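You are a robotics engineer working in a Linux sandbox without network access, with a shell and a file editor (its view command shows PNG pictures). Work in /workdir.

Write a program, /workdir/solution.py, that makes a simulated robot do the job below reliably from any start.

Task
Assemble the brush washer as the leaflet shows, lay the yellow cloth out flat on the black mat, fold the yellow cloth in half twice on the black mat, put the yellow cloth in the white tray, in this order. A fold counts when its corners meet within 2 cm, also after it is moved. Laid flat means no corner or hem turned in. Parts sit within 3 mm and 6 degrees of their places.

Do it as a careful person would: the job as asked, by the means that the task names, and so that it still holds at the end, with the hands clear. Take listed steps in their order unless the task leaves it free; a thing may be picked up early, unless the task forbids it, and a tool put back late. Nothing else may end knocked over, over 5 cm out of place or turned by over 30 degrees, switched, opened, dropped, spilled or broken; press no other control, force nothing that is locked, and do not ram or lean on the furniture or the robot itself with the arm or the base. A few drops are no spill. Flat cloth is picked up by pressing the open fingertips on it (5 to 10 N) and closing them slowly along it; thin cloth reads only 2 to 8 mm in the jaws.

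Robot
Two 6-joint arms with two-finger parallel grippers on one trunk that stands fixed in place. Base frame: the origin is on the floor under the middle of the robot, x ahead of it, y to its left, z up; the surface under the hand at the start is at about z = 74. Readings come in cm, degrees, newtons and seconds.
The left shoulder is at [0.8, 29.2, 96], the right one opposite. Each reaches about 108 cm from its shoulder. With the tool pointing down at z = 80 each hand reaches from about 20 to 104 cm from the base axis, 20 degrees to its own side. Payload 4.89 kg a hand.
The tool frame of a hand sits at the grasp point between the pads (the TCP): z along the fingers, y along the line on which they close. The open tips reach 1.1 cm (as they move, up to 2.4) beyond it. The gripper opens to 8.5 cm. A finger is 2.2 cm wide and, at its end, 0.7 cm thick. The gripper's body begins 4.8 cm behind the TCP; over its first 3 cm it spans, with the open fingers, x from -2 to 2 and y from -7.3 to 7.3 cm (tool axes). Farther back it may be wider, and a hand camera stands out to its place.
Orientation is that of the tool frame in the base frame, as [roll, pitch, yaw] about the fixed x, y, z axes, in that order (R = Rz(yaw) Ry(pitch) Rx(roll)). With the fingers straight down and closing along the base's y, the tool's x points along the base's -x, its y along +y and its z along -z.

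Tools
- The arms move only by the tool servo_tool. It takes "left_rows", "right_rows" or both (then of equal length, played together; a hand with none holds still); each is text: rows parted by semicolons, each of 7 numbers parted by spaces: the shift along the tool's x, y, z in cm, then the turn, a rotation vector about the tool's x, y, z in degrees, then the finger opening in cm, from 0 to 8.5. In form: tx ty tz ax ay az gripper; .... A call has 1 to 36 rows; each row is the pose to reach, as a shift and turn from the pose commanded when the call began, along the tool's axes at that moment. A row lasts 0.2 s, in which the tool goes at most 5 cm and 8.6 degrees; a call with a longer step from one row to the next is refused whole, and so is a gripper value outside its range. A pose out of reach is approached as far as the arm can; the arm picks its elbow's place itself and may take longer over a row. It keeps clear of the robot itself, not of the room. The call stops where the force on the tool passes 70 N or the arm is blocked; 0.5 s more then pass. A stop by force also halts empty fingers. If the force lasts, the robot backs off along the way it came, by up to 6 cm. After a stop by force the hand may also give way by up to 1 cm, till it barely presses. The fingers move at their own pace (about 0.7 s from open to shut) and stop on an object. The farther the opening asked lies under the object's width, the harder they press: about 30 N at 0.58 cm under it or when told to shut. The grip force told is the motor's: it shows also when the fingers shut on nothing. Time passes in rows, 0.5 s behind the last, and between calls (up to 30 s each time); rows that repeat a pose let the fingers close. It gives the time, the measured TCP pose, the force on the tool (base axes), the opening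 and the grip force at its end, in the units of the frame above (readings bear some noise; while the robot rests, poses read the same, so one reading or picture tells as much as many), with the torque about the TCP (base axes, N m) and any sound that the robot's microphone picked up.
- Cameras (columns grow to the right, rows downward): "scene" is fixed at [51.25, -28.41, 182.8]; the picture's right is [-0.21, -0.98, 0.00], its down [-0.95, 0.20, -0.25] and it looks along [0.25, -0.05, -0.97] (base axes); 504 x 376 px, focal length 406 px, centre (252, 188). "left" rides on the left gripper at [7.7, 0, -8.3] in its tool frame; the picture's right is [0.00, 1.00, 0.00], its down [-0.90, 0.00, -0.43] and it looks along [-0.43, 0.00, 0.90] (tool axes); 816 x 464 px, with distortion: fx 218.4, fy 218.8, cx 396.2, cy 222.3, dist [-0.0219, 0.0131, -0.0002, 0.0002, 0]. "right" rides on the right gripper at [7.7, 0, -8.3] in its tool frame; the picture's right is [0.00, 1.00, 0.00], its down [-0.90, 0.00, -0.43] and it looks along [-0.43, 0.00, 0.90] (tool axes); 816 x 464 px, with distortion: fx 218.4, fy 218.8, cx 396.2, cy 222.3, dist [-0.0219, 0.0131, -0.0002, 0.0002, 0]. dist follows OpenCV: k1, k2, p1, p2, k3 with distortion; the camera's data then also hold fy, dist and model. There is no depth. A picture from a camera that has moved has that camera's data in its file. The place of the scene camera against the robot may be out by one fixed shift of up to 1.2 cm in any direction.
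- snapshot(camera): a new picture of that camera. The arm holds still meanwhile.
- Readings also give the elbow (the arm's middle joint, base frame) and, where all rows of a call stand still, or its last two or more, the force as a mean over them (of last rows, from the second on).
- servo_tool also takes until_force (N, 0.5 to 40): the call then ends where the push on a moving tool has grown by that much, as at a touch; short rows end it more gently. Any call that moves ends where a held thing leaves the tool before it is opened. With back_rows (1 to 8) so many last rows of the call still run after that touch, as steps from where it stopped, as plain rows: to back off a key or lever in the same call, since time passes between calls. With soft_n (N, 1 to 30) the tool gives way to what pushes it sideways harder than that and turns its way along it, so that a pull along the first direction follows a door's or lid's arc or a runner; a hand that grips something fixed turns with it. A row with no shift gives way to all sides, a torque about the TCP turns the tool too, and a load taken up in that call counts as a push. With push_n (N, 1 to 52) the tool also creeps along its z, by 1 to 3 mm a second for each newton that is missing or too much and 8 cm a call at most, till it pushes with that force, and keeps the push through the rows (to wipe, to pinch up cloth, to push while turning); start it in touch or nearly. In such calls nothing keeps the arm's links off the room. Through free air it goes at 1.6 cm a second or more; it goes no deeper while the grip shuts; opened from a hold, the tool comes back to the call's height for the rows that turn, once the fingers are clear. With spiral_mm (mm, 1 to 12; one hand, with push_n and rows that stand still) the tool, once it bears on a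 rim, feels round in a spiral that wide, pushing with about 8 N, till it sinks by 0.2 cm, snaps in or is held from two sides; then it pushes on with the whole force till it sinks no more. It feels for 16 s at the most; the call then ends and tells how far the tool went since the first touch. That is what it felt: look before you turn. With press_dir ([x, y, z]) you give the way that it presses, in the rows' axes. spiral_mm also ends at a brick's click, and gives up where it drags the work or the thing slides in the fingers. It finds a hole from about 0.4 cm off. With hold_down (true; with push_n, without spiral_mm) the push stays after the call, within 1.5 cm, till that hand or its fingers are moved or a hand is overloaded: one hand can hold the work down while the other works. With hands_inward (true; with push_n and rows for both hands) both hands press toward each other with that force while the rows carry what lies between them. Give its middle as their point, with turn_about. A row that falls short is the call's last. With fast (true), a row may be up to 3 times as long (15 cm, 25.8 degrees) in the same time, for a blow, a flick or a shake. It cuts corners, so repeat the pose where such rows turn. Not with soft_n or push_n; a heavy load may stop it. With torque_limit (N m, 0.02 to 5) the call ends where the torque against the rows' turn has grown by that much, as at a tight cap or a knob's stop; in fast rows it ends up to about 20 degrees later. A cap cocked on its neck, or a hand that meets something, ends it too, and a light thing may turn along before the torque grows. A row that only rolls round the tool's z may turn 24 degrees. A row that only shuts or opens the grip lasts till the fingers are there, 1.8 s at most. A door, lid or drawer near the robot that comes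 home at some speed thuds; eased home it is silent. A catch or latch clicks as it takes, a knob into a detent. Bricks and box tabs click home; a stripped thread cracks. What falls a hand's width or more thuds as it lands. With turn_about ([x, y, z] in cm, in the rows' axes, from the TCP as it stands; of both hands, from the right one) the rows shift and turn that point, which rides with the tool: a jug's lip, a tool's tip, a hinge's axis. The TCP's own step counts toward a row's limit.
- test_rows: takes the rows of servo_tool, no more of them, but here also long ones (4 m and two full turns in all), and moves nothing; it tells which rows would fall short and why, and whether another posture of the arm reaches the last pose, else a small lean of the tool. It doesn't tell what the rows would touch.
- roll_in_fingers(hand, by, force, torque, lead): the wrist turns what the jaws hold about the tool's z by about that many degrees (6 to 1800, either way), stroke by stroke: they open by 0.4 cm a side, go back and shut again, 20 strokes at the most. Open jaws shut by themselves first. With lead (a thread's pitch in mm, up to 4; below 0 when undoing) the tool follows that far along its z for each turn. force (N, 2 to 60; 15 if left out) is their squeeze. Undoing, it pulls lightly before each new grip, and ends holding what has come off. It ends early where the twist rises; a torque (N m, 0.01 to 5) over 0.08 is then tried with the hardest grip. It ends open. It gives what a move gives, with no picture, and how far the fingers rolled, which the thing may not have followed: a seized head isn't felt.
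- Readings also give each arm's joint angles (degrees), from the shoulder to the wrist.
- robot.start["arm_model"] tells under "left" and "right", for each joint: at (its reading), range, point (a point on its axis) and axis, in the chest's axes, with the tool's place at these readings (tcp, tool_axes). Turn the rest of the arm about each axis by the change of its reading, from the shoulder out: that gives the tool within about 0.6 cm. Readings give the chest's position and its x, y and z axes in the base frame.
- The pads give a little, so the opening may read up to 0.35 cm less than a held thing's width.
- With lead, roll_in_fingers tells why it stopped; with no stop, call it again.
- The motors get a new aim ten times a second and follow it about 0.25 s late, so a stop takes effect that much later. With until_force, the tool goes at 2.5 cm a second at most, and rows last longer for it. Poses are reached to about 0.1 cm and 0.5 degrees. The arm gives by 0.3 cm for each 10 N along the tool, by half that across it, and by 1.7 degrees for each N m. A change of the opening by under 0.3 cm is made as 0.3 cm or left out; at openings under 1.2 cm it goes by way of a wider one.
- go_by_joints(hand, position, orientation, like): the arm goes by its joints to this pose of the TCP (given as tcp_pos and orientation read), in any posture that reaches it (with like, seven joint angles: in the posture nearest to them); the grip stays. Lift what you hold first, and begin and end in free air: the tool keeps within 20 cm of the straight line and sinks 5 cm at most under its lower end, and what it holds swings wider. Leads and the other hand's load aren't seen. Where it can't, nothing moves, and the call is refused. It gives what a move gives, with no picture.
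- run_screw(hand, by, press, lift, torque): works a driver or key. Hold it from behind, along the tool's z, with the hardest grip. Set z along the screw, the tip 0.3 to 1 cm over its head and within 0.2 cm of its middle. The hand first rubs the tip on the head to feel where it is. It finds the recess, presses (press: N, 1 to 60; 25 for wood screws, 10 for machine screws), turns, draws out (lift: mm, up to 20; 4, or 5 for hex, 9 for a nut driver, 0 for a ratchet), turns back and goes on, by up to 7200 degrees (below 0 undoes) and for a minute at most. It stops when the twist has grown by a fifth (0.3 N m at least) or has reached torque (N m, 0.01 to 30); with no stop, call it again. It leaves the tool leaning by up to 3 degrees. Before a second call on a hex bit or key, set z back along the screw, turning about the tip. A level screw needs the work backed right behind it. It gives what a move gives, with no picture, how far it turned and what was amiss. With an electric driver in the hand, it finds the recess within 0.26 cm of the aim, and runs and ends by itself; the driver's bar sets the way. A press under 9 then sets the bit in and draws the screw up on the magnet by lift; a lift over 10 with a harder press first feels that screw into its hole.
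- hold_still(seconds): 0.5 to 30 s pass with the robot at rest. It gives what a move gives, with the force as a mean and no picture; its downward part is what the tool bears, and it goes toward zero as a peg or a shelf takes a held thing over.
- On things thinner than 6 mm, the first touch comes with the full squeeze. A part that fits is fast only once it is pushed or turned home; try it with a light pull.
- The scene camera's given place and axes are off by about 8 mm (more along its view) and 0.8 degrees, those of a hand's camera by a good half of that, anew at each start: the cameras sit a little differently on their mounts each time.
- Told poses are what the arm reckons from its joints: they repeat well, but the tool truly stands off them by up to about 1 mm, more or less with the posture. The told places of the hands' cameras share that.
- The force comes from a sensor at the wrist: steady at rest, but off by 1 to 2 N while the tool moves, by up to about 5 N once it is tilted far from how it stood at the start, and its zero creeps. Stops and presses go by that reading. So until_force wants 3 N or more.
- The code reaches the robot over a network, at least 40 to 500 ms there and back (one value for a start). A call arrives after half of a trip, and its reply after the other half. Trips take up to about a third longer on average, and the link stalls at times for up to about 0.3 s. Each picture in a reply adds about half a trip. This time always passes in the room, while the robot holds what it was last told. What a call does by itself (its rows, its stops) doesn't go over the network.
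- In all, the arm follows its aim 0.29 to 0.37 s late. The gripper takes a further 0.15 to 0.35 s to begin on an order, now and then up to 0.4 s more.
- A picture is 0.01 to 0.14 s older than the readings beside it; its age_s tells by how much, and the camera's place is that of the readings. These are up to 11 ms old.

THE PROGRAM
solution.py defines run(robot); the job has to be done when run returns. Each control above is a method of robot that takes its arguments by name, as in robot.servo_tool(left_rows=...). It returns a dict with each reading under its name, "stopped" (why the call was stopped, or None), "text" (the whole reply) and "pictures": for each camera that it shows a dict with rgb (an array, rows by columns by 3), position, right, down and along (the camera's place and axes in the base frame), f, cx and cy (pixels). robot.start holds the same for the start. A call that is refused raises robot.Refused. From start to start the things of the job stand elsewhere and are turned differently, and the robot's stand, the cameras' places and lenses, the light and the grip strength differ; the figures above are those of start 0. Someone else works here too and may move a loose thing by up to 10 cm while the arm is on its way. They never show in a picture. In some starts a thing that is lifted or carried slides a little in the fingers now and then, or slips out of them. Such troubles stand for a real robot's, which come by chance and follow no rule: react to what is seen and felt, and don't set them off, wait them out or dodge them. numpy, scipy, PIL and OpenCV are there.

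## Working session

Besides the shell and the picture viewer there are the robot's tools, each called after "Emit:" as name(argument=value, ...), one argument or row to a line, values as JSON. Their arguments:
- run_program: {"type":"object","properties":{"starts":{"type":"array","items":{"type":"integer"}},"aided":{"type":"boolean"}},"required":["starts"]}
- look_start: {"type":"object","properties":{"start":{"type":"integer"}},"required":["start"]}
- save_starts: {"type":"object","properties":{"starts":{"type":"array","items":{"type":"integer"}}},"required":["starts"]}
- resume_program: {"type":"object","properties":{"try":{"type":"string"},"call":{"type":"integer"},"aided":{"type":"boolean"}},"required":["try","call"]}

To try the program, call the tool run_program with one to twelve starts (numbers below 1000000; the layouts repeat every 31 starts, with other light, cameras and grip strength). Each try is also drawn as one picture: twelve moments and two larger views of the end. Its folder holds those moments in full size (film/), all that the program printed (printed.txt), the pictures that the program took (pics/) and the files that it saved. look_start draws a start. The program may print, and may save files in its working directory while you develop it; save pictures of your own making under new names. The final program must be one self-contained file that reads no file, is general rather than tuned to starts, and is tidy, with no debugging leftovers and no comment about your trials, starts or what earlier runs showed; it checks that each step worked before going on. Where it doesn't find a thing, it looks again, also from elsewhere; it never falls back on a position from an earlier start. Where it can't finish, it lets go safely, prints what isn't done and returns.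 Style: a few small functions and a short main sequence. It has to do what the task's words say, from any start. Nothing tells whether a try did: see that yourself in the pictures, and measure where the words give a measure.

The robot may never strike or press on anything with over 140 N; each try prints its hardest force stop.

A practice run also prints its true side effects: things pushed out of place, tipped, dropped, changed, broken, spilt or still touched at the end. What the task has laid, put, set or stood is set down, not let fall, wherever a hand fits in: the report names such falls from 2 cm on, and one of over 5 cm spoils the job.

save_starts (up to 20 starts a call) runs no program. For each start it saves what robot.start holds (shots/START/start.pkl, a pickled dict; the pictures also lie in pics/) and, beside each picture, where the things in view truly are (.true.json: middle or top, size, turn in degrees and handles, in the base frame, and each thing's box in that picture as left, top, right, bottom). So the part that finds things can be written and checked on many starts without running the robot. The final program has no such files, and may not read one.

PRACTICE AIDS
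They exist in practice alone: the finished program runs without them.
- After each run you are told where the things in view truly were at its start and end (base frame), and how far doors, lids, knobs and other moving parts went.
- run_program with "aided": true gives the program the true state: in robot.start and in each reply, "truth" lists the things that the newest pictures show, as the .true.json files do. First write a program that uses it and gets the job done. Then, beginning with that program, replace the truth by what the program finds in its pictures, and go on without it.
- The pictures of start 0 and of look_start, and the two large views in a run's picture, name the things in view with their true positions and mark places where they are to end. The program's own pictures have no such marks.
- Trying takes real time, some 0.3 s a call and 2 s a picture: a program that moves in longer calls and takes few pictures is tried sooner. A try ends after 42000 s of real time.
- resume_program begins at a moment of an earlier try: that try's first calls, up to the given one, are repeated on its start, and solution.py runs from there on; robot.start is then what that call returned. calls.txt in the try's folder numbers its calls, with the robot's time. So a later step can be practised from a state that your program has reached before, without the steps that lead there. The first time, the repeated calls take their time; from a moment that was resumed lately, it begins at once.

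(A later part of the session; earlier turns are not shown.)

```bash
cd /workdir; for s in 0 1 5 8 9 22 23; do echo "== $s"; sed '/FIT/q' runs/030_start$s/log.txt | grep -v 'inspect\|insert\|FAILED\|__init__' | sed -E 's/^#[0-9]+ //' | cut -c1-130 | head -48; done
```

```text
== 0
t44 plan ('rest', 'r', -28, 36, 5.4)
t66 pick ('rest[ 0.06  0.08 -0.05] -0.3 t0', 5.4)
LAID DOWN rest 2
t100 search rest[ 0.05 -0.03  0.  ] -7.1 t90
t100 plan ('rest', 'l', -46, 52, 5.4)
t116 pick ('rest[-0.13 -0.09  0.  ] -5.1 t90', 5.4)
t126 stand_up 
t153 search rest[ 0.03 -0.   -0.05] -0.6 t0
t165 plan ('tank', 'r', 48, 0, 5.4)
t177 pick ('tank[-0.03 -0.    0.  ] -0.4 t0', 5.4)
Trying again: the base is not where it was
t215 search tank[ 0.08 -0.02  0.  ] 0.1 t0
t225 plan ('tank', 'r', -133, 0, 5.4)
t237 pick ('tank[0.09 0.   0.  ] 0.1 t0', 5.4)
t262 plan ('plate', 'r', 149, 16, 1.6)
t273 pick ('plate[0.19 0.01 0.  ] 0.3 t0', 1.6)
   spiral:  [] stopped in row 3 (right hand): it sank and bears again, or is held from two sides; the commanded pose is now the me
t314 plan ('rest', 'l', -136, 0, 1.4)
t323 pick ('rest[ 0.01  0.03 -0.05] 0.4 t0', 1.41)
t348 FIT tank[0.03 0.03 0.  ] 0 t0 plate[0.12 0.07 0.1 ] 1 t0 rest[-0.06 -0.02  0.15] 0 t0
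== 1
t51 plan ('rest', 'r', 36, 56, 1.4)
t76 pick ('rest[ 0.03 -0.16 -0.05] -0.6 t0', 1.41)
LAID DOWN rest 1
t124 search rest[-0.03 -0.07  0.  ] 1.3 t90
t124 plan ('rest', 'l', 1, 32, 1.4)
t143 pick ('rest[-0.08  0.03  0.  ] 0.3 t90', 1.41)
t155 stand_up 
t180 search rest[-0.05 -0.01 -0.05] 0.9 t0
t192 search base[-0.   0.  -0.2] 0.5 t1
t192 plan ('base', 'r', -105, 0, 6.8)
t206 pick ('base[ 0.07 -0.05 -0.2 ] -0.5 t1', 6.8)
t229 plan ('tank', 'l', 7, 0, 5.4)
t244 pick ('tank[-0.13  0.05  0.  ] -0.1 t0', 5.4)
t272 plan ('plate', 'r', 167, 0, 1.6)
t286 pick ('plate[-0.04 -0.01  0.  ] 0.4 t0', 1.6)
t316 plan ('rest', 'l', 1, 0, 1.4)
t331 pick ('rest[-0.08  0.09 -0.05] -0.1 t0', 1.41)
   spiral:  [] stopped in row 3 (left hand): it sank and bears again, or is held from two sides; the commanded pose is now the mea
t374 FIT tank[-0.05 -0.07  0.  ] 0 t0 plate[-0.12 -0.14  0.1 ] 0 t0 rest[-0.01 -0.07  0.15] -1 t0
== 5
t52 plan ('tank', 'r', -9, 56, 5.4)
t76 pick ('tank[0.12 0.01 0.  ] 0.4 t0', 5.41)
LAID DOWN tank 1
t116 search tank[ 0.09 -0.04  0.  ] -1.7 t90
t116 plan ('tank', 'l', -2, 32, 5.4)
Trying again: the tank has moved
t151 search tank[ 0.1  -0.01  0.  ] -0.3 t90
t151 plan ('tank', 'r', -1, 0, 5.4)
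t165 pick ('tank[0.08 0.06 0.  ] -11.3 t90', 5.41)
t178 stand_up 
t202 search tank[ 0.06 -0.01  0.  ] 0.2 t90
t202 plan ('tank', 'r', 90, 56, 5.4)
t218 pick ('tank[-0.13 -0.15  0.  ] -13.8 t90', 5.41)
   STOP #76 stopped in row 7 (right hand): the held thing left the tool; the commanded pose is now the measured one
Trying again: stopped in row 7 (right hand): the held thing left the tool; the commanded pose is now the measured one
t247 search tank[ 0.04 -0.04  0.  ] -0.5 t90
t247 plan ('tank', 'r', 88, 56, 5.4)
t264 pick ('tank[-0.07 -0.09  0.  ] -19.5 t90', 5.41)
t276 stand_up 
t300 search tank[0.08 0.05 0.  ] -0.2 t0
t300 plan ('base', 'l', -98, 0, 6.8)
t315 pick ('base[0.04 0.02 0.  ] -0.1 t0', 6.78)
t339 plan ('tank', 'l', 90, 0, 5.4)
t353 pick ('tank[ 0.08 -0.    0.  ] -0.2 t0', 5.41)
t380 plan ('plate', 'l', 32, 4, 1.6)
t394 pick ('plate[-0.03 -0.07  0.  ] -0.3 t0', 1.6)
t424 plan ('rest', 'r', -58, 0, 1.4)
t438 pick ('rest[ 0.04 -0.02 -0.05] 0.2 t0', 1.41)
   spiral:  [] None
Trying again: the rest did not go home
t507 search rest[ 0.02 -0.09 -0.05] -0.1 t0
t519 plan ('rest', 'r', -58, 0, 1.4)
t533 pick ('rest[ 0.09 -0.04 -0.05] -0.1 t0', 1.41)
   spiral:  [] stopped in row 3 (right hand): it sank and bears again, or is held from two sides; the commanded pose is now the me
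t567 FIT tank[0.1  0.13 0.  ] 0 t0 plate[0.1  0.13 0.1 ] 0 t0 rest[-0.03 -0.06  0.15] 0 t0
== 8
t46 plan ('rest', 'r', -172, 44, 1.4)
t66 pick ('rest[-0.03  0.04 -0.05] -0.4 t0', 1.4)
LAID DOWN rest 1
t99 search rest[0.01 0.1  0.  ] -2.4 t90
t99 plan ('rest', 'r', -2, 32, 1.4)
t112 pick ('rest[-0.02  0.08  0.  ] -0.4 t90', 1.4)
t123 stand_up 
t151 search rest[-0.01  0.09 -0.05] -1.0 t0
t151 plan ('base', 'l', 47, 12, 6.8)
t166 pick ('base[ 0.05 -0.01  0.  ] -0.1 t0', 6.8)
t183 plan ('tank', 'r', 28, 8, 5.4)
t196 pick ('tank[-0.11  0.18  0.  ] 0.1 t0', 5.4)
   spiral:  [] stopped in row 3 (right hand): it sank and bears again, or is held from two sides; the commanded pose is now the me
t227 plan ('plate', 'l', 12, 0, 1.6)
Trying again: the plate has moved
Trying again: the plate was not found
Trying again: the plate was not found
Trying again: the plate was not found
Trying again: the plate was not found
Trying again: the plate was not found
Trying again: the plate was not found
t704 search plate[0.   0.05 0.  ] -0.3 t0
t715 plan ('plate', 'l', 12, 0, 1.6)
t728 pick ('plate[ 0.02 -0.05  0.  ] -0.3 t0', 1.6)
t754 plan ('rest', 'l', -1, 0, 1.4)
t768 pick ('rest[-0.04 -0.03 -0.05] 0.0 t0', 1.4)
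   STOP #298 stopped in row 3 (left hand): the held thing left the tool; the commanded pose is now the measured one
Trying again: stopped in row 3 (left hand): the held thing left the tool; the commanded pose is now the measured one
t837 search rest[-1.99  1.27 -0.2 ] 81.5 t90
Trying again: no hand can get at the rest
Trying again: no hand can get at the rest
Trying again: no hand can get at the rest
Trying again: no hand can get at the rest
Trying again: no hand can get at the rest
Trying again: no hand can get at the rest
Trying again: no hand can get at the rest
Trying again: no hand can get at the rest
Trying again: no hand can get at the rest
t837 FIT tank[-0.05 -0.03  0.  ] 1 t0 plate[0.02 0.03 0.1 ] 1 t0 rest[ 0.5   0.36 -0.15] 8 t90
== 9
t44 plan ('rest', 'r', 6, 60, 5.4)
t67 pick ('rest[-0.05 -0.11 -0.05] -0.8 t0', 5.39)
LAID DOWN rest 2
t103 search rest[-0.1   0.12  0.  ] -0.6 t90
t103 plan ('rest', 'r', -3, 32, 5.4)
t116 pick ('rest[-0.14 -0.01  0.  ] -3.6 t90', 5.39)
t127 stand_up 
t154 search rest[-0.1   0.05 -0.05] 0.4 t0
t154 plan ('base', 'r', -89, 0, 6.8)
t165 pick ('base[-0.02  0.05  0.  ] -0.0 t0', 6.8)
t185 plan ('tank', 'l', -157, 12, 5.4)
Trying again: the tank has moved
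t213 search tank[0.03 0.1  0.  ] -0.1 t0
t224 plan ('tank', 'l', -158, 28, 5.4)
t235 pick ('tank[-0.04  0.13  0.  ] -0.1 t0', 5.39)
t266 plan ('plate', 'l', -119, 0, 1.6)
t275 pick ('plate[-0.05  0.07  0.  ] -0.6 t0', 1.61)
t306 plan ('rest', 'r', -90, 0, 1.4)
t317 pick ('rest[-0.01  0.16 -0.05] 0.4 t0', 1.41)
   spiral:  [] None
t360 FIT tank[ 0.02 -0.    0.  ] 0 t0 plate[-0.05 -0.07  0.1 ] 0 t0 rest[-0.08 -0.    0.15] 0 t0
== 22
lay down failed no hand can get at the rest
t76 plan ('tank', 'r', 180, 0, 5.4)
t90 pick ('tank[0.07 0.02 0.  ] 0.5 t0', 5.4)
t121 plan ('plate', 'r', -160, 0, 1.6)
t134 pick ('plate[-0.15 -0.07  0.  ] 0.5 t0', 1.6)
t168 plan ('rest', 'r', 177, 8, 5.4)
t182 pick ('rest[-0.    0.03 -0.05] -0.1 t0', 5.4)
t213 FIT tank[-0.1  -0.01  0.  ] 0 t0 plate[-0.24 -0.06  0.1 ] 0 t0 rest[-0.02  0.    0.15] 0 t0
== 23
t46 plan ('base', 'r', -162, 0, 6.8)
t66 pick ('base[-0.07 -0.08  0.  ] -0.1 t0', 6.8)
t86 plan ('tank', 'l', 20, 0, 5.4)
t101 pick ('tank[ 0.01 -0.08  0.  ] 0.0 t0', 5.4)
t125 plan ('plate', 'l', 87, 4, 1.6)
t137 pick ('plate[-0.04 -0.09  0.  ] 0.9 t0', 1.6)
t165 plan ('rest', 'r', -172, 0, 1.4)
t177 pick ('rest[-0.09  0.01 -0.05] 0.1 t0', 1.41)
Trying again: the plate was not found
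Trying again: the plate was not found
Trying again: the plate was not found
Trying again: the plate was not found
Trying again: the plate was not found
Trying again: the plate was not found
Trying again: the plate was not found
Trying again: the plate was not found
Trying again: the plate was not found
Trying again: the plate was not found
Trying again: the plate was not found
Trying again: the plate was not found
Trying again: the plate was not found
Trying again: the plate was not found
Trying again: the plate was not found
Trying again: the plate was not found
t1296 FIT tank[ 0.02 -0.    0.  ] 0 t0 plate[0.09 0.07 0.1 ] 0 t0 rest[-0.08 -0.    0.15] 0 t0
```

```bash
cd /workdir && for s in 21 25 30 7 19; do echo "== $s"; sed '/FIT/q' runs/030_start$s/log.txt | grep -v 'FAILED\|plan (\|pick (' | sed -E 's/^#[0-9]+ //; s/base\[[^]]*\] [-0-9.]+ t0//' | cut -c1-110 | tr '\n' '|'; echo; done; for s in 0 5 8 23; do echo "== $s"; sed '/FIT/q' runs/030_start$s/log.txt | grep 'inspect\|insert\|FAILED\|init' | uniq -f2 | cut -c1-130 | head -22; done
```

```text
== 21
t50 __init__ []|   STOP #28 stopped in row 7 (right hand): the held thing left the tool; the commanded pose is now the measure|Trying again: stopped in row 7 (right hand): the held thing left the tool; the commanded pose is now the measu|t90 search |t126 inspect  b0.96 b0.96 b0.85 b0.87|t155 insert rim-1.20 end-1.16|t167 inspect  t0.94 b0.90 b0.92 t0.87|t197 insert rim-3.99 end-3.91|t213 inspect  p0.70 b0.89 b0.90 t0.86 p0.67|t239 insert rim-1.01 end-0.94|t253 inspect  r0.88 b0.84 b0.86 t0.88 p0.70 r0.72|t253 FIT tank[0.02 0.   0.  ] 0 t0 plate[0.09 0.07 0.1 ] 0 t0 rest[-0.01  0.07  0.15] 0 t0|
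== 25
t45 __init__ []|t85 inspect  b0.89 b0.91 b0.91|t112 insert rim-1.20 end-1.14|t125 inspect  t0.81 b0.92 b0.94 t0.88|t153 insert rim-3.97 end-3.91|t165 inspect  p0.78 b0.88 b0.90 t0.84 p0.73|t190 insert rim-1.00 end-0.92|t205 inspect  r0.78 b0.88 b0.88 t0.85 p0.68 r0.73|t205 FIT tank[-0.   0.1  0. ] 0 t0 plate[-0.   0.2  0.1] 0 t0 rest[-0.03  0.    0.15] 0 t0|
== 30
t43 __init__ []|t82 inspect  b0.99 b0.94 b0.94|t108 insert rim-1.19 end-1.13|t121 inspect  t0.99 b0.90 b0.88 t0.84|t145 insert rim-4.00 end-3.92|t155 inspect  p0.77 b0.84 b0.84 t0.82 p0.59|   STOP #78 stopped in row 7 (right hand): the held thing left the tool; the commanded pose is now the measure|Trying again: stopped in row 7 (right hand): the held thing left the tool; the commanded pose is now the measu|t193 search rest[0.01 0.04 0.  ] 3.0 t90|t224 stand_up |t245 search rest[ 0.02  0.07 -0.05] 0.2 t0|t256 inspect  r0.92 r1.00 b0.86 b0.87 t0.83 p0.57|t281 insert rim-0.98 end-0.92|t296 inspect  r0.85 b0.84 b0.84 t0.81 p0.66 r0.83|t296 FIT tank[0.   0.13 0.  ] -1 t0 plate[0.   0.13 0.1 ] 0 t0 rest[-0.03  0.04  0.15] -1 t0|
== 7
t45 __init__ []|t62 inspect  b0.98 b0.98|t86 insert rim-1.18 end-1.16|t100 inspect  t0.93 b0.90 b0.90 t0.93|Trying again: the plate has moved|t116 search plate[-0.01  0.08  0.  ] 0.5 t0|t127 inspect  p0.26 b0.89 b0.89 t0.92|t152 insert rim-3.98 end-3.91|t168 inspect  p0.73 b0.88 b0.88 t0.88 p0.48|   spiral:  [] None|Trying again: the rest did not go home|t241 search rest[ 0.05  0.04 -0.05] -0.2 t0|t253 inspect  r0.85 b0.86 b0.86 t0.84 p0.52|t276 insert rim-1.01 end-0.93|t289 inspect  r0.84 b0.84 b0.84 t0.84 p0.51 r0.73|t289 FIT tank[-0.02 -0.07  0.  ] 0 t0 plate[ 0.06 -0.12  0.1 ] 0 t0 rest[-0.05  0.02  0.15] 0 t0|
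== 19
t43 __init__ []|t60 inspect  b0.90 b0.91|t85 insert rim-1.16 end-1.12|t96 inspect  t0.98 b0.89 b0.91 t0.82|t125 insert rim-4.27 end-4.21|t138 inspect  p0.75 b0.90 b0.90 t0.84 p0.65|t161 insert rim-1.03 end-0.95|t175 inspect  r0.78 b0.90 b0.90 t0.89 p0.63 r0.83|t175 FIT tank[-0.01  0.05  0.  ] 0 t0 plate[-0.01  0.05  0.1 ] 0 t0 rest[-0.02 -0.    0.15] 0 t0|
== 0
#22 t44 __init__ []
#63 t165 inspect base[0.1  0.01 0.  ] -0.5 t0 r0.91 r1.00 b0.92 b0.92
#71 t183 insert FAILED the base is not where it was
#89 t225 inspect base[0.09 0.02 0.  ] -0.5 t0 t0.94 b0.90 b0.90
#101 t249 insert rim-1.21 end-1.13
#107 t262 inspect base[ 0.03 -0.05  0.  ] 0.3 t0 t0.94 b0.86 b0.89 t0.90
#120 t301 insert rim-0.02 end-3.80
#126 t314 inspect base[ 0.07 -0.08  0.  ] -0.4 t0 p0.70 b0.86 b0.91 t0.86 p0.62
#138 t336 insert rim-1.00 end-0.96
#144 t348 inspect base[ 0.02 -0.06  0.  ] 0.1 t0 r0.81 b0.80 b0.84 t0.83 p0.61 r0.70
== 5
#22 t52 __init__ []
#42 t125 pick FAILED the tank has moved
#44 t129 stand_up FAILED the tank has moved
#52 t151 plan FAILED no hand can get at the tank
#78 t223 stand_up FAILED stopped in row 7 (right hand): the held thing left the tool; the commanded pose is now the measured one
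#118 t339 inspect base[-0.01  0.02  0.  ] 0.0 t0 t0.96 t0.26 t1.00 t0.83 t0.82 b0.91 b0.94 b0.94
#130 t367 insert rim-1.19 end-1.15
#136 t380 inspect base[0.07 0.01 0.  ] 0.3 t0 t0.91 b0.86 b0.86 t0.79
#148 t411 insert rim-4.01 end-3.94
#154 t424 inspect base[ 0.04 -0.    0.  ] 0.3 t0 p0.71 b0.81 b0.81 t0.78 p0.59
#167 t470 insert FAILED the rest did not go home
#185 t519 inspect base[-0.01 -0.03  0.  ] -0.7 t0 r0.68 b0.84 b0.82 t0.82 p0.57
#198 t551 insert rim-0.53 end-1.22
#204 t567 inspect base[ 0.1  -0.05  0.  ] -0.4 t0 r0.70 b0.79 b0.79 t0.80 p0.54 r0.77
== 8
#22 t46 __init__ []
#73 t183 inspect base[-0.02  0.05  0.  ] 0.5 t0 r0.79 r0.86 b0.91 b0.91 b0.92
#86 t213 insert rim--0.02 end-1.17
#92 t227 inspect base[0.05 0.06 0.  ] -0.2 t0 t0.91 b0.91 b0.92 t0.96
#94 t234 pick FAILED the plate has moved
#120 t302 search FAILED the plate was not found
#268 t715 inspect base[0.05 0.05 0.  ] -0.0 t0 p0.27 b0.89 b0.89 t0.94
#280 t742 insert rim-4.01 end-3.93
#286 t754 inspect base[0.04 0.06 0.  ] -0.2 t0 p0.74 b0.91 b0.91 t0.94 p0.73
#298 t785 touch_down FAILED stopped in row 3 (left hand): the held thing left the tool; the commanded pose is now the measured one
#298 t785 insert FAILED stopped in row 3 (left hand): the held thing left the tool; the commanded pose is now the measured one
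#316 t837 plan FAILED no hand can get at the rest
#316 t837 stand_up FAILED no hand can get at the rest
#316 t837 plan FAILED no hand can get at the rest
#316 t837 stand_up FAILED no hand can get at the rest
#316 t837 plan FAILED no hand can get at the rest
#316 t837 stand_up FAILED no hand can get at the rest
#316 t837 plan FAILED no hand can get at the rest
#316 t837 stand_up FAILED no hand can get at the rest
#316 t837 plan FAILED no hand can get at the rest
#316 t837 stand_up FAILED no hand can get at the rest
#316 t837 plan FAILED no hand can get at the rest
== 23
#22 t46 __init__ []
#36 t86 inspect base[-0.02 -0.06  0.  ] 0.3 t0 b0.98 b0.97 b0.96
#48 t114 insert rim-1.19 end-1.12
#54 t125 inspect base[ 0.08 -0.05  0.  ] 0.2 t0 t0.96 b0.88 b0.88 t0.91
#66 t153 insert rim-4.01 end-3.94
#72 t165 inspect base[-0.02 -0.06  0.  ] 0.2 t0 p0.66 b0.88 b0.88 t0.86 p0.46
#84 t189 insert rim-0.98 end-0.92
#90 t203 inspect base[-0.02 -0.03  0.  ] 0.2 t0 r0.78 b0.82 b0.82 t0.83 p0.43 r0.66
#114 t272 search FAILED the plate was not found
ASSEMBLY FAILED the brush washer is not fully assembled
```

```bash
cd /workdir && cat dev/lg.sh; cat > dev/cl.sh <<'E'
#!/bin/bash
# cloth part of the log, compact
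r=$1; shift; for s in "$@"; do echo "== $s"; sed '1,/FIT/d' runs/${r}_start$s/log.txt | grep -v 'find_tray\|laid\|STOP.*left the tool\|put_down\|FAILED\|tap moved' | sed -E 's/look open//; s/SPREAD/S/; s/ true \[[^]]*\]//; s/pinch_once/P/; s/ \([-0-9.]+:[-0-9.]+\)//g; s/PAIRS.*//; s/sides //; s/share //; s/^#[0-9]+ t[0-9]+ (P|iron|pat|spread|fetch)/~\1/; s/ t[0-9]+//; s/  +/ /g; s/\[ /[/g; s/ \]/]/g' | cut -c1-135 | tr '\n' '|' | sed -E 's/\|([^~])/\n\1/g'; echo; done
E
chmod +x dev/cl.sh; dev/cl.sh 030 25 5 7 22
```

```text
#!/bin/bash
# lg.sh run starts...
r=$1; shift
for s in "$@"; do echo "== $s"; cat runs/${r}_start$s/log.txt; done | sed -E "s/array//g; s/np.float64//g; s/'//g; s/  +/ /g; s/\[ /[/g; s/ \]/]/g; s/([^0-9])0\./\1./g; s/ t0\b//g"
== 25
#92 0.31 0.32 z [0.1 0.1 0.1 0.2]|~P r w0.21 c3[0.2 -0.1 0.1]|~fetch 
#106 0.41 0.42 z [0.4 0.4 0.1 0.5]|~P l w0.24 c3[0.3 -0.2 1.2]|~P r w0.24 c2[4.9 1.7 0.2]|~spread 
#137 0.95 0.98 [29.7 27.6 28.9 30.2] miss [0.4 0.2 -1.5 2.1] z [0.2 0.9 2.2 1.1] [0 1 2 3]|~iron 
#146 0.96 0.99 [29.7 27.6 28.9 30.3] miss [0.5 0.2 -1.6 1.1] z [0.2 0.9 2.1 0.2] [0 1 2 3]|~P l w0.17 c0[0.4 0.1 0.5] 
 r w0.24 c3[0.4 -0. -0.]|~spread 
#167 0.98 1.02 [29.7 29.6 29.3 29.6] miss [0.2 0.1 2.2 -0.1] z [1. 0.4 0.1 2.1] [1 2 3 0]|~iron 
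#174 0.99 1.02 [29.9 29.8 29.3 29.5] miss [0.2 0.2 2.3 -0.2] z [0.9 0.4 0.1 2.] [1 2 3 0]|~iron 
#181 1.00 1.03 [30. 29.9 29.5 29.8] miss [0.4 0.2 2.5 -0.2] z [1. 0.4 0.1 1.2] [1 2 3 0]|~P l w0.21 c1[-0.1 0.1 2.] 
 r w0.17 c0[-0. 0. 1.3]|~spread 
#202 0.93 0.97 [29.9 25.4 29.3 30.8] miss [0.2 1.7 -1.8 0.7] z [0.4 0.2 1.1 1.] [2 3 0 1]|~iron |~iron 
#214 0.93 0.98 [30.1 25.1 29.5 31.] miss [0.3 1.6 -2. 1.] z [0.4 0.1 1.1 0.6] [2 3 0 1]|~iron 
#221 0.94 0.97 [29.9 25. 29.7 31.] miss [0.3 1.2 -1.9 1.] z [0.4 0.1 1.1 0.6] [2 3 0 1]|~P l w0.24 c2[0.3 0.1 0.3] 
 r w0.17 c1[0.5 0.1 1.7]|~spread 
#240 0.99 1.03 [29.9 29.9 29.9 29.7] miss [1. 0.5 -0. 0.4] z [0.1 0.9 1.5 0.8] [3 0 1 2]|~iron 
#247 1.00 1.04 [29.9 29.9 30. 29.6] miss [0.9 0.5 0. 0.5] z [0.1 0.9 1.5 0.8] [3 0 1 2]|~P l w0.21 
 r w0.24 
#267 0.49 0.52 [30.3 14.8 29.7 15.1] z [0.9 0.1 0.5 0.5] |~P r w0.45 
(2.1/3.3)(2.8/3.9)(3.2/4.5)#287 ridge w0.49 slack 6.2
#295 0.26 0.26 [15.2 14.9 15.1 15.1] z [2.2 0.8 0.7 0.7] S 1.7 xy 1.1 x[-0. -0.4 -0.2 0.7] y[-0.2 0.2 -0.1 0.]
#301 0.26 0.26 [15.5 15.1 15. 14.2] z [2.6 0.8 0.7 0.7] S 2.0 xy 0.7 x[-0.1 -0.1 0.1 0.2] y[-0.4 0.3 -0. 0.1]|~pat 
CAPPED|
== 5
#206 0.32 0.33 z [0.2 0.1 0.1 0.1]|~P r w0.26 c3[0.2 -0. -0.]|~fetch 
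#223 0.42 0.42 z [0.1 3. 0.1 0.1]|~P l w0.19 c3[-0.9 -0.1 0.1]|~P r w0.26 c2[5.6 0.8 -0.]|~spread 
#257 0.94 0.97 [29.3 27.8 28.8 30.7] miss [0.2 0.4 0.9 2.7] z [0.1 1. 0.5 1.2] [0 1 2 3]|~iron |~iron 
#271 0.96 1.00 [29.4 27.9 30. 30.2] miss [0.2 0.2 0.7 1.] z [0.1 1. 0.1 1.9] [0 1 2 3]|~P l w0.00 c0[-0.1 2.2 -1.5] 
 r w0.26 c3[0.2 0.1 1.8]|~P l w0.03 c0[0.3 3.2 -1.6]|~P l w0.16 c0[1. 0.1 1.5]|~spread 
#314 0.98 1.02 [30. 29.6 29.3 29.6] miss [0.4 0.2 1.2 -0.4] z [1. 0.2 1.4 1.7] [1 2 3 0]|~iron 
#321 0.98 1.02 [29.9 29.7 29.4 29.4] miss [0.4 0.3 1.7 -0.5] z [1. 0.1 0.3 1.5] [1 2 3 0]|~iron 
#328 0.99 1.02 [29.9 29.8 29.5 29.4] miss [0.4 0.3 1.7 -0.5] z [1. 0.1 0.3 1.5] [1 2 3 0]|~P l w0.29 c1[-0.4 0.1 1.5] 
 r w0.19 c0[0.2 0. 1.4]|~spread 
#348 0.99 1.03 [29.7 29.8 29.6 29.8] miss [0.2 1.1 -0.1 0.1] z [0.3 2.1 0.8 1.] [2 3 0 1]|~iron 
#355 1.00 1.03 [29.7 29.8 29.6 29.9] miss [0.3 0.4 0. 0.1] z [0.3 1.3 0.8 1.] [2 3 0 1]|~P l w0.29 
 r w0.29 
CAPPED|
== 7
#125 0.30 0.30 z [0.1 0.1 0.1 0.3]|~P r w0.24 c3[0.2 0.1 0.7]|~fetch 
#139 0.42 0.42 z [0.1 2.4 0.1 0.8]|~P l w0.29 c3[0.4 -0.1 0.9]|~P r w0.15 c2[0.1 0.1 -0.1]|~spread 
#168 1.00 1.01 [29.3 29.7 29.6 29.7] miss [0.4 0.3 0.1 1.7] z [0.1 1.1 0.6 1.2] [0 1 2 3]|~iron 
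#175 1.00 1.01 [29.5 29.6 29.5 29.6] miss [0.3 0.5 -0. 0.9] z [0.1 1.1 0.6 0.3] [0 1 2 3]|~P l w0.24 
 r w0.29 
#194 0.51 0.52 [30.2 15. 29.3 14.8] z [1.4 1.2 0.1 0.9] |~P r w0.29 
Trying again: the fingers did not catch every layer
#209 0.48 0.48 [30.3 14.6 26.1 14.7] z [1.4 1.2 0.1 0.9] |~P r w0.35 
Trying again: the fingers did not catch both hems in one crease
#238 0.45 0.45 [25.3 15. 26.5 14.7] z [1.4 1.2 0.1 0.9] 
The fold is not neat; the cloth is opened again.|~P l w0.33 c3[0.4 -0.1 -0.4] c0[0.3 -0.8 -0.9]|~P r w0.29 c1[-0.8 0.6 -1.] c2[-0.1 5.2 -1.5]|~spread peel
#266 0.96 0.98 [29.9 29.3 28.9 29.4] miss [1. 0.5 3.6 1.2] z [1.1 0.1 0.9 2.8] [3 2 1 0]|~iron |~iron |~iron 
#283 1.00 1.02 [29.5 29.6 29.6 29.7] miss [0.3 0.3 0.9 -0.2] z [0.9 0.1 0.9 1.5] [3 2 1 0]|~P l w0.29 
 r w0.29 
#301 0.51 0.51 [30.1 14.7 29.3 14.7] z [0.2 0.4 0.5 1.] |~P r w0.35 
(2.6/2.9)(3.1/3.6)#320 ridge w0.44 slack 6.1
#328 0.26 0.26 [15.1 14.8 14.6 14.6] z [0.5 1.3 1.5 0.1] S 2.1 xy 1.6 x[-0.1 -0.4 -0.5 1.] y[-0. -0.3 -0. 0.4]
#334 0.26 0.25 [15.4 15.1 14.5 14.2] z [0.5 0.7 0.8 0.1] S 1.0 xy 0.9 x[-0.2 -0.2 -0. 0.5] y[-0. -0.2 -0. 0.3]|~pat 
CAPPED|
== 22
#82 0.29 0.30 z [0.1 0.1 0.1 0.3]|~P r w0.25 c3[0.2 -0. 0.9]|~fetch 
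#97 0.41 0.41 z [0.1 3.4 0.1 0.6]|~P l w0.25 c3[1.1 -0. 1.7]|~P r w0.25 c2[1. -0.1 1.2]|~spread 
#126 0.95 0.97 [29.5 28.2 28.4 30.3] miss [0.1 0.6 1.6 1.7] z [0.7 1. 2.6 1.1] [0 1 2 3]|~iron |~iron |~iron 
#145 0.97 1.00 [29.5 28.6 28.6 30.2] miss [0.1 0.4 -1. 0.9] z [0.7 1. 0.8 0.2] [0 1 2 3]|~P l w0.25 
 r w0.25 
#164 0.52 0.52 [31.1 15.1 29.1 14.6] z [1.5 1.2 0.7 1.] 
The fold is not neat; the cloth is opened again.|~P r w0.20 c1[5.5 -1.4 1.7]|~fetch 
#181 0.58 0.59 z [0.8 0.9 0.8 1.]|~P r w0.20 c2[3.3 -1.7 4.4]|~fetch 
#196 0.48 0.48 z [0.8 1.1 0.6 1.]|~P l w0.28 c3[-0.1 -1. 0.5] c0[-5.7 0.3 0.4] 
 r w0.08 c2[2.4 -3.8 -1.]|~P r w0.25 c2[0.5 -0.5 -1.2]|~spread peel
#224 0.89 0.91 [29.6 26. 28.6 29.1] miss [0.2 0.1 1.9 3.6] z [0.6 0.6 3.6 1.7] [0 1 2 3]|~iron |~iron 
#238 0.98 1.01 [29.6 29. 29.5 29.8] miss [0.1 -0.1 0.1 1.1] z [0.6 0.6 0.3 0.5] [0 1 2 3]|~P l w0.28 
 r w0.25 
CAPPED|
```

```bash
cd /workdir && dev/cl.sh 030 21 30 0 1 8 9 19 23
```

```text
== 21
#104 0.33 0.34 z [0.1 0.1 0.1 0.1]|~P r w0.21 c3[0. 0.1 0.2]|~fetch 
#121 0.44 0.44 z [0.5 0.8 0.1 0.7]|~P l w0.23 c3[0.5 0.1 1.3]|~P r w0.23 c2[-1.5 0.1 1.2]|~spread 
#149 0.98 1.00 [29.3 28.9 29.6 30.2] miss [0.3 0.4 0.6 1.9] z [0.1 1.2 1.6 1.3] [0 1 2 3]|~iron |~iron 
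#163 0.99 1.02 [29.4 29.2 29.6 30.] miss [0.4 0.4 -0.4 1.] z [0.1 1.2 1.2 0.4] [0 1 2 3]|~P l w0.28 
 r w0.28 
#184 0.50 0.52 [29.6 14.9 29.6 14.8] z [1.4 1.5 0.1 0.9] |~P r w0.05 
Trying again: the fingers did not catch every layer
#199 0.50 0.50 [29.6 14.9 28.4 14.6] z [1.3 1.4 0.1 0.9] |~P r w0.39 
(2.2/3.2)(2.6/3.7)(3.3/4.4)#221 ridge w0.44 slack 6.1
#229 0.27 0.26 [15.3 14.9 14.6 14.8] z [0.1 2.3 1.2 0.1] S 2.6 xy 1.8 x[0.7 -0.1 -1. 0.3] y[0.6 -0.6 0. -0.1]
#235 0.26 0.26 [15. 14.9 14.9 14.8] z [0.1 2.2 1.2 0.1] S 2.4 xy 1.3 x[0.3 0.2 -0.5 -0.2] y[0.7 -0.4 -0.3 0.]|~pat 
#240 0.26 0.26 [14.9 14.9 14.9 14.7] z [0.1 1.6 0.9 0.1] S 1.7 xy 1.2 x[0.5 0.2 -0.3 -0.3] y[0.5 -0.2 -0.4 0.]|~P r w0.53 
#261 0.26 0.25 [14.5 13.9 15.5 15.5] z [0.3 2. 1.3 0.5] S 2.0 xy 1.1 x[0.6 -0.2 -0.5 0.1] y[0. -0.6 0.2 0.4]|~pat |
== 30
#131 0.26 0.27 z [0.1 0.1 0.1 0.2]|~P r w0.23 c3[0.2 -0.1 0.5]|~fetch 
#146 0.34 0.34 z [0.1 1.4 0.4 0.5]|~P l w0.26 c3[0.9 -0.1 0.7]|~P r w0.23 c2[1. -0.1 1.1]|~spread 
#175 0.96 0.99 [29.7 29.6 29.5 28.2] miss [-0.1 0.4 0.7 1.2] z [0.5 1. 0.9 0.8] [0 1 2 3]|~iron |~iron 
#189 0.99 1.02 [29.6 29.5 29.4 29.7] miss [-0.1 0.3 0.1 0.8] z [0.5 1. 0.4 0.1] [0 1 2 3]|~P l w0.23 
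 r w0.23 
#209 0.50 0.52 [29.8 15. 29.8 14.9] z [1.8 1.2 0.6 1.] |~P r w0.43 
(1.9/2.8)(2.5/3.4)(3.0/4.0)#232 ridge w0.49 slack 6.1
#240 0.26 0.26 [14.8 14.7 14.8 15.] z [0.1 2.5 2. 0.2] S 2.5 xy 0.7 x[-0. 0.4 -0.3 -0.] y[0.3 0.1 -0.1 -0.4]
#246 0.26 0.26 [14.8 14.9 14.9 14.8] z [0.1 2.3 2.1 0.3] S 2.3 xy 1.0 x[-0.2 0.4 -0.1 -0.1] y[0.4 0.3 -0.1 -0.6]|~pat 
#251 0.26 0.26 [14.7 15. 15. 14.7] z [0.1 2.1 2. 0.2] S 2.2 xy 1.1 x[-0.2 0.4 -0.2 -0.1] y[0.4 0.4 -0. -0.6]|~P r w0.63 
#274 0.26 0.25 [14.6 14. 14.9 15.2] z [0.3 2.4 2.2 0.6] S 2.4 xy 1.2 x[0.6 0.1 -0.2 -0.4] y[0.4 -0.7 0.3 0.1]|~pat |
== 0
#146 0.32 0.33 z [0.3 0.1 0.1 0.1]|~P r w0.25 c3[0.1 0. 0.6]|~fetch 
#162 0.47 0.47 z [0.1 0.8 0.1 0.6]|~P l w0.32 c3[0.1 -0. 0.8] 
 r w0.25 c2[0.4 -0.2 -0.1]|~spread 
#181 0.99 1.02 [29.5 29.9 29.5 29.6] miss [0.2 0.5 0.1 1.3] z [0.1 1.2 1. 1.1] [0 1 2 3]|~iron 
#188 0.99 1.02 [29.5 29.9 29.5 29.6] miss [0.2 0.5 0.1 0.8] z [0.1 1.2 1. 0.2] [0 1 2 3]|~P l w0.29 
 r w0.29 
#206 0.50 0.52 [29.9 15.1 29.6 14.8] z [1.5 1.3 0.1 0.9] |~P r w0.40 
(2.4/3.1)(2.8/3.7)#225 ridge w0.47 slack 6.0
#233 0.27 0.26 [15. 14.9 14.8 14.9] z [0.1 2.5 1.5 0.2] S 2.5 xy 0.9 x[0.1 0.3 -0.6 0.1] y[0.3 -0.2 0.1 -0.3]
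#239 0.26 0.26 [15. 15. 14.9 14.7] z [0.1 2.3 1.7 0.3] S 2.4 xy 1.0 x[-0.2 0.7 -0.2 -0.1] y[0.4 0.1 0.1 -0.5]|~pat 
#244 0.26 0.26 [15. 15. 14.9 14.7] z [0.1 1.7 0.9 0.1] S 1.9 xy 0.9 x[-0. 0.6 -0.2 -0.3] y[0.1 0.1 0. -0.2]|~P r w0.68 
#264 0.26 0.25 [14.6 14.1 14.7 14.8] z [0.3 2.1 1.2 0.5] S 2.1 xy 1.2 x[0. 0.2 -0. -0.2] y[0.2 -0.9 0.4 0.2]|~pat |
== 1
#137 0.31 0.32 z [0.1 0.1 0.1 0.2]|~P r w0.21 c3[0. 0.2 0.2]|~fetch 
#153 0.45 0.45 z [0.1 1.1 0.1 0.7]|~P l w0.21 c3[0.2 0.1 1.5] 
 r w0.17 c2[0.5 -0. -0.]|~spread 
#173 0.98 1.01 [29.3 29.5 29.4 30.1] miss [0.4 0.2 0.7 1.5] z [0.1 1. 1.2 1.] [0 1 2 3]|~iron |~iron 
#185 1.00 1.02 [29.2 29.5 29.9 29.9] miss [0.2 0.3 0.5 0.9] z [0.1 1. 1.1 0.2] [0 1 2 3]|~P l w0.27 
 r w0.27 
#206 0.51 0.52 [29.7 15. 29.7 14.8] z [1.3 1.6 0.1 0.9] |~P r w0.40 
(2.0/3.5)(2.8/4.2)#227 ridge w0.44 slack 6.7
#235 0.26 0.26 [15.1 14.8 14.7 14.9] z [0.3 2.2 0.9 0.1] S 2.1 xy 0.8 x[0.4 0.1 -0.4 -0.1] y[0.2 -0. 0.2 -0.2]
#241 0.26 0.26 [15.2 14.9 14.7 15.] z [0.3 2.7 0.6 0.1] S 2.6 xy 0.5 x[0.2 0.1 -0.2 -0.2] y[0.2 -0.1 0.1 -0.1]|~pat 
#246 0.26 0.26 [15.1 14.8 14.8 14.9] z [0.3 2.2 0.5 0.1] S 2.2 xy 0.7 x[0.4 0.2 -0.3 -0.3] y[0.1 -0.1 0. -0.1]|~P r w0.57 
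#269 0.25 0.25 [14.7 14. 15.1 15.1] z [0.5 2.4 1.2 0.5] S 2.1 xy 0.9 x[0.3 -0.1 -0.1 -0.1] y[0.1 -0.6 0.3 0.3]|~pat |
== 8
#320 0.30 0.30 z [0.5 0.1 0.1 0.2]|~P r w0.25 c3[0.3 -0. 0.5]|~fetch 
#335 0.44 0.44 z [0.1 1.7 0.1 0.6]|~P l w0.25 c3[0.4 -0.1 1.]|~P r w0.15 c2[0.5 -0.1 -0.1]|~spread 
#365 0.99 1.01 [29.5 29.1 29.5 30.2] miss [0.2 0.4 0.5 1.8] z [0.1 1.1 1.2 1.] [0 1 2 3]|~iron 
#372 1.00 1.02 [29.7 29.2 29.5 30.1] miss [0.2 0.4 0.6 1.] z [0.1 1.1 1.2 0.2] [0 1 2 3]|~iron 
#381 1.00 1.02 [29.6 29.3 29.6 30.] miss [0.2 0.3 0.1 1.] z [0.1 1.1 1.2 0.2] [0 1 2 3]|~P l w0.28 
 r w0.28 
#402 0.50 0.52 [30.1 14.8 29.4 15.] z [1.5 1.6 0.1 0.9] |~P r w0.45 
(1.9/3.1)(2.5/3.6)(2.9/4.2)#424 ridge w0.53 slack 6.3
#432 0.26 0.26 [15.1 14.8 14.7 14.9] z [0.1 2.4 1. 0.1] S 2.4 xy 1.0 x[0.2 0.2 -0.4 -0.2] y[0.5 -0.1 0.1 -0.4]
#438 0.26 0.26 [15.1 14.7 14.8 15.] z [0.1 2.7 0.4 0.1] S 2.6 xy 0.5 x[0.1 0.2 -0.1 -0.1] y[0.3 -0.2 0. -0.2]|~pat 
#443 0.26 0.26 [15. 14.8 14.8 14.8] z [0.1 1.9 0.4 0.1] S 1.9 xy 0.7 x[0.3 0.3 -0.3 -0.3] y[0.2 -0.1 -0.1 -0.2]|~P r w0.60 
#466 0.26 0.25 [14.5 14. 15.4 15.1] z [0.3 2.1 1.2 0.6] S 2.1 xy 1.1 x[0.6 -0.3 -0.3 0.1] y[0.1 -0.6 0.2 0.4]|~pat |
== 9
#146 0.26 0.26 z [0.1 0.1 0.1 0.3]|~P r w0.33 c2[-2.2 -0.2 0.7]|~P l w0.99 c3[-0. -0.3 0.6]
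Trying again: stopped in row 33 (left hand): the held thing left the tool; the commanded pose is now the measured one
#180 0.64 0.64 z [0.1 1.1 0.3 0.3]|~P r w0.20 c3[0.1 0.1 0.5]|~fetch 
#195 0.67 0.68 z [0.1 1.1 0.1 0.1]|~P l w0.20 c3[-0.5 0. 0.5] 
 r w0.20 c2[0.3 -0.1 0.5]|~spread 
#214 0.99 1.02 [29.3 29.8 29.7 29.5] miss [0. 0.5 0.8 0.7] z [0.1 0.9 0.1 0.1] [0 1 2 3]|~iron |~iron 
#228 0.99 1.01 [29.3 29.6 29.5 29.5] miss [0.1 0.5 0.4 0.4] z [-0.1 0.9 0.1 0.1] [0 1 2 3]|~P l w0.29 
 r w0.29 
#246 0.51 0.52 [29.9 14.8 29.5 14.9] z [1.7 1.2 1. 1.] |~P r w0.15 
Trying again: the fingers did not catch every layer
#261 0.48 0.48 [30.4 14.9 26.4 14.5] z [1.6 1.2 1. 0.9] |~P r w0.40 
(2.1/2.9)(2.6/3.5)(3.0/4.0)#281 ridge w0.48 slack 6.1
#289 0.26 0.26 [15. 14.7 14.7 15.1] z [0.1 2.5 2.4 0.2] S 2.5 xy 1.2 x[0. 0.3 -0.4 0.1] y[0.7 -0.2 0. -0.6]
#295 0.26 0.26 [15.1 14.9 14.8 14.8] z [0.1 3. 2.2 0.2] S 3.1 xy 1.6 x[-0.4 0.5 -0.6 0.6] y[0.6 -0.2 0.2 -0.5]|~pat 
#300 0.26 0.26 [15.1 14.8 14.8 14.9] z [0.1 1.7 1.4 0.3] S 2.4 xy 2.1 x[-0.4 0.6 -0.9 0.6] y[0.7 -0.3 0.6 -1.]|~P r w0.59 
#322 0.25 0.24 [13.8 13.3 15.5 14.9] z [0.3 1.9 1.6 0.4] S 2.6 xy 2.1 x[0.8 -0.5 0.1 -0.6] y[0.7 -0.9 0.9 -0.6]|~pat |
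== 19
#82 0.31 0.31 z [0.2 0.1 0.1 0.1]|~P r w0.24 c3[-0.1 0.1 0.1]|~fetch 
#96 0.44 0.44 z [0.4 1.1 0.6 0.4]|~P l w0.29 c3[1.3 0. 1.5]|~P r w0.00 c2[0.6 -2.1 -1.1]|~P r w0.24 c2[0.1 -0. 0.6]|~spread 
#135 0.99 1.01 [29.7 29.6 29.3 29.6] miss [0.2 0.5 0.4 1.] z [0.7 1. 0.8 1.2] [0 1 2 3]|~iron 
#142 1.00 1.01 [29.7 29.7 29.4 29.6] miss [0.2 0.5 0.4 0.6] z [0.8 1. 0.8 0.2] [0 1 2 3]|~P l w0.29 
 r w0.29 
#160 0.50 0.52 [29.6 14.9 29.6 15.] z [1.5 1.1 0.1 0.9] |~P r w0.32 
(2.1/3.3)(2.7/4.0)(3.1/4.4)#181 ridge w0.48 slack 6.4
#189 0.27 0.26 [15.7 14.8 14.5 14.9] z [0.1 2.4 1.4 0.2] S 2.3 xy 0.9 x[0. 0.3 -0.3 -0.1] y[0.3 0.1 0.1 -0.6]
#195 0.26 0.26 [15.6 14.8 14.8 14.8] z [0.1 2.3 1.8 0.2] S 2.5 xy 1.4 x[-0.3 0.5 0. -0.2] y[0.3 0.4 0.2 -0.8]|~pat 
#200 0.27 0.26 [15.6 14.8 14.7 14.7] z [0.1 1.4 0.8 0.2] S 1.8 xy 1.3 x[-0.1 0.4 0. -0.4] y[-0. 0.5 0.2 -0.6]|~P r w0.60 
#220 0.24 0.24 [13.8 13.7 15.3 15.] z [0.3 1.9 1.2 0.5] S 1.7 xy 0.8 x[0.2 0.1 0.1 -0.2] y[0.2 -0.5 0. 0.2]|~pat |
== 23
#476 0.34 0.34 z [0.1 0.1 0.1 0.2]|~P r w0.23 c3[0. 0.1 0.5]|~fetch 
#492 0.38 0.38 z [0.1 0.1 0.1 0.6]|~P l w0.27 c3[0.1 -0.1 0.7]|~P r w0.23 c2[2.3 -0.6 -0.9]|~spread 
#523 0.97 1.00 [29.3 28.8 29.5 30.] miss [0. 0.1 0.4 1.6] z [0.1 1.2 0.1 1.1] [0 1 2 3]|~iron 
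#530 0.99 1.01 [29.5 28.8 29.6 30.] miss [0.1 0.2 0.3 0.9] z [0.1 1.2 0.1 0.2] [0 1 2 3]|~P l w0.23 
 r w0.23 
#550 0.52 0.51 [30. 15. 29.6 14.6] z [0.7 1.1 0.1 0.9] |~P r w0.49 
(1.6/3.2)(2.1/3.6)(2.7/4.3)(3.0/4.7)#573 ridge w0.42 slack 6.5
#581 0.27 0.26 [15.6 14.9 14.5 14.8] z [0.2 2.1 1.3 0.1] S 2.5 xy 1.8 x[0.8 -0.3 -0.7 0.3] y[0.8 -0.4 -0.2 -0.3]
#587 0.26 0.26 [15.5 15. 14.6 14.2] z [0.3 1.6 0.9 0.1] S 1.8 xy 1.3 x[0.6 -0.1 -0.3 -0.2] y[0.7 -0.3 -0.3 -0.1]|~pat 
#592 0.26 0.26 [15.4 15. 14.6 14.1] z [0.3 1.6 0.9 0.1] S 1.8 xy 1.3 x[0.6 -0.1 -0.3 -0.2] y[0.7 -0.3 -0.3 -0.1]|~P r w0.61 
#613 0.26 0.25 [13.7 13.6 15.7 16.1] z [0.5 2. 1.3 0.3] S 2.1 xy 1.6 x[1. -0.4 -0.6 0.1] y[0. -0.4 0.1 0.2]|~pat |
```

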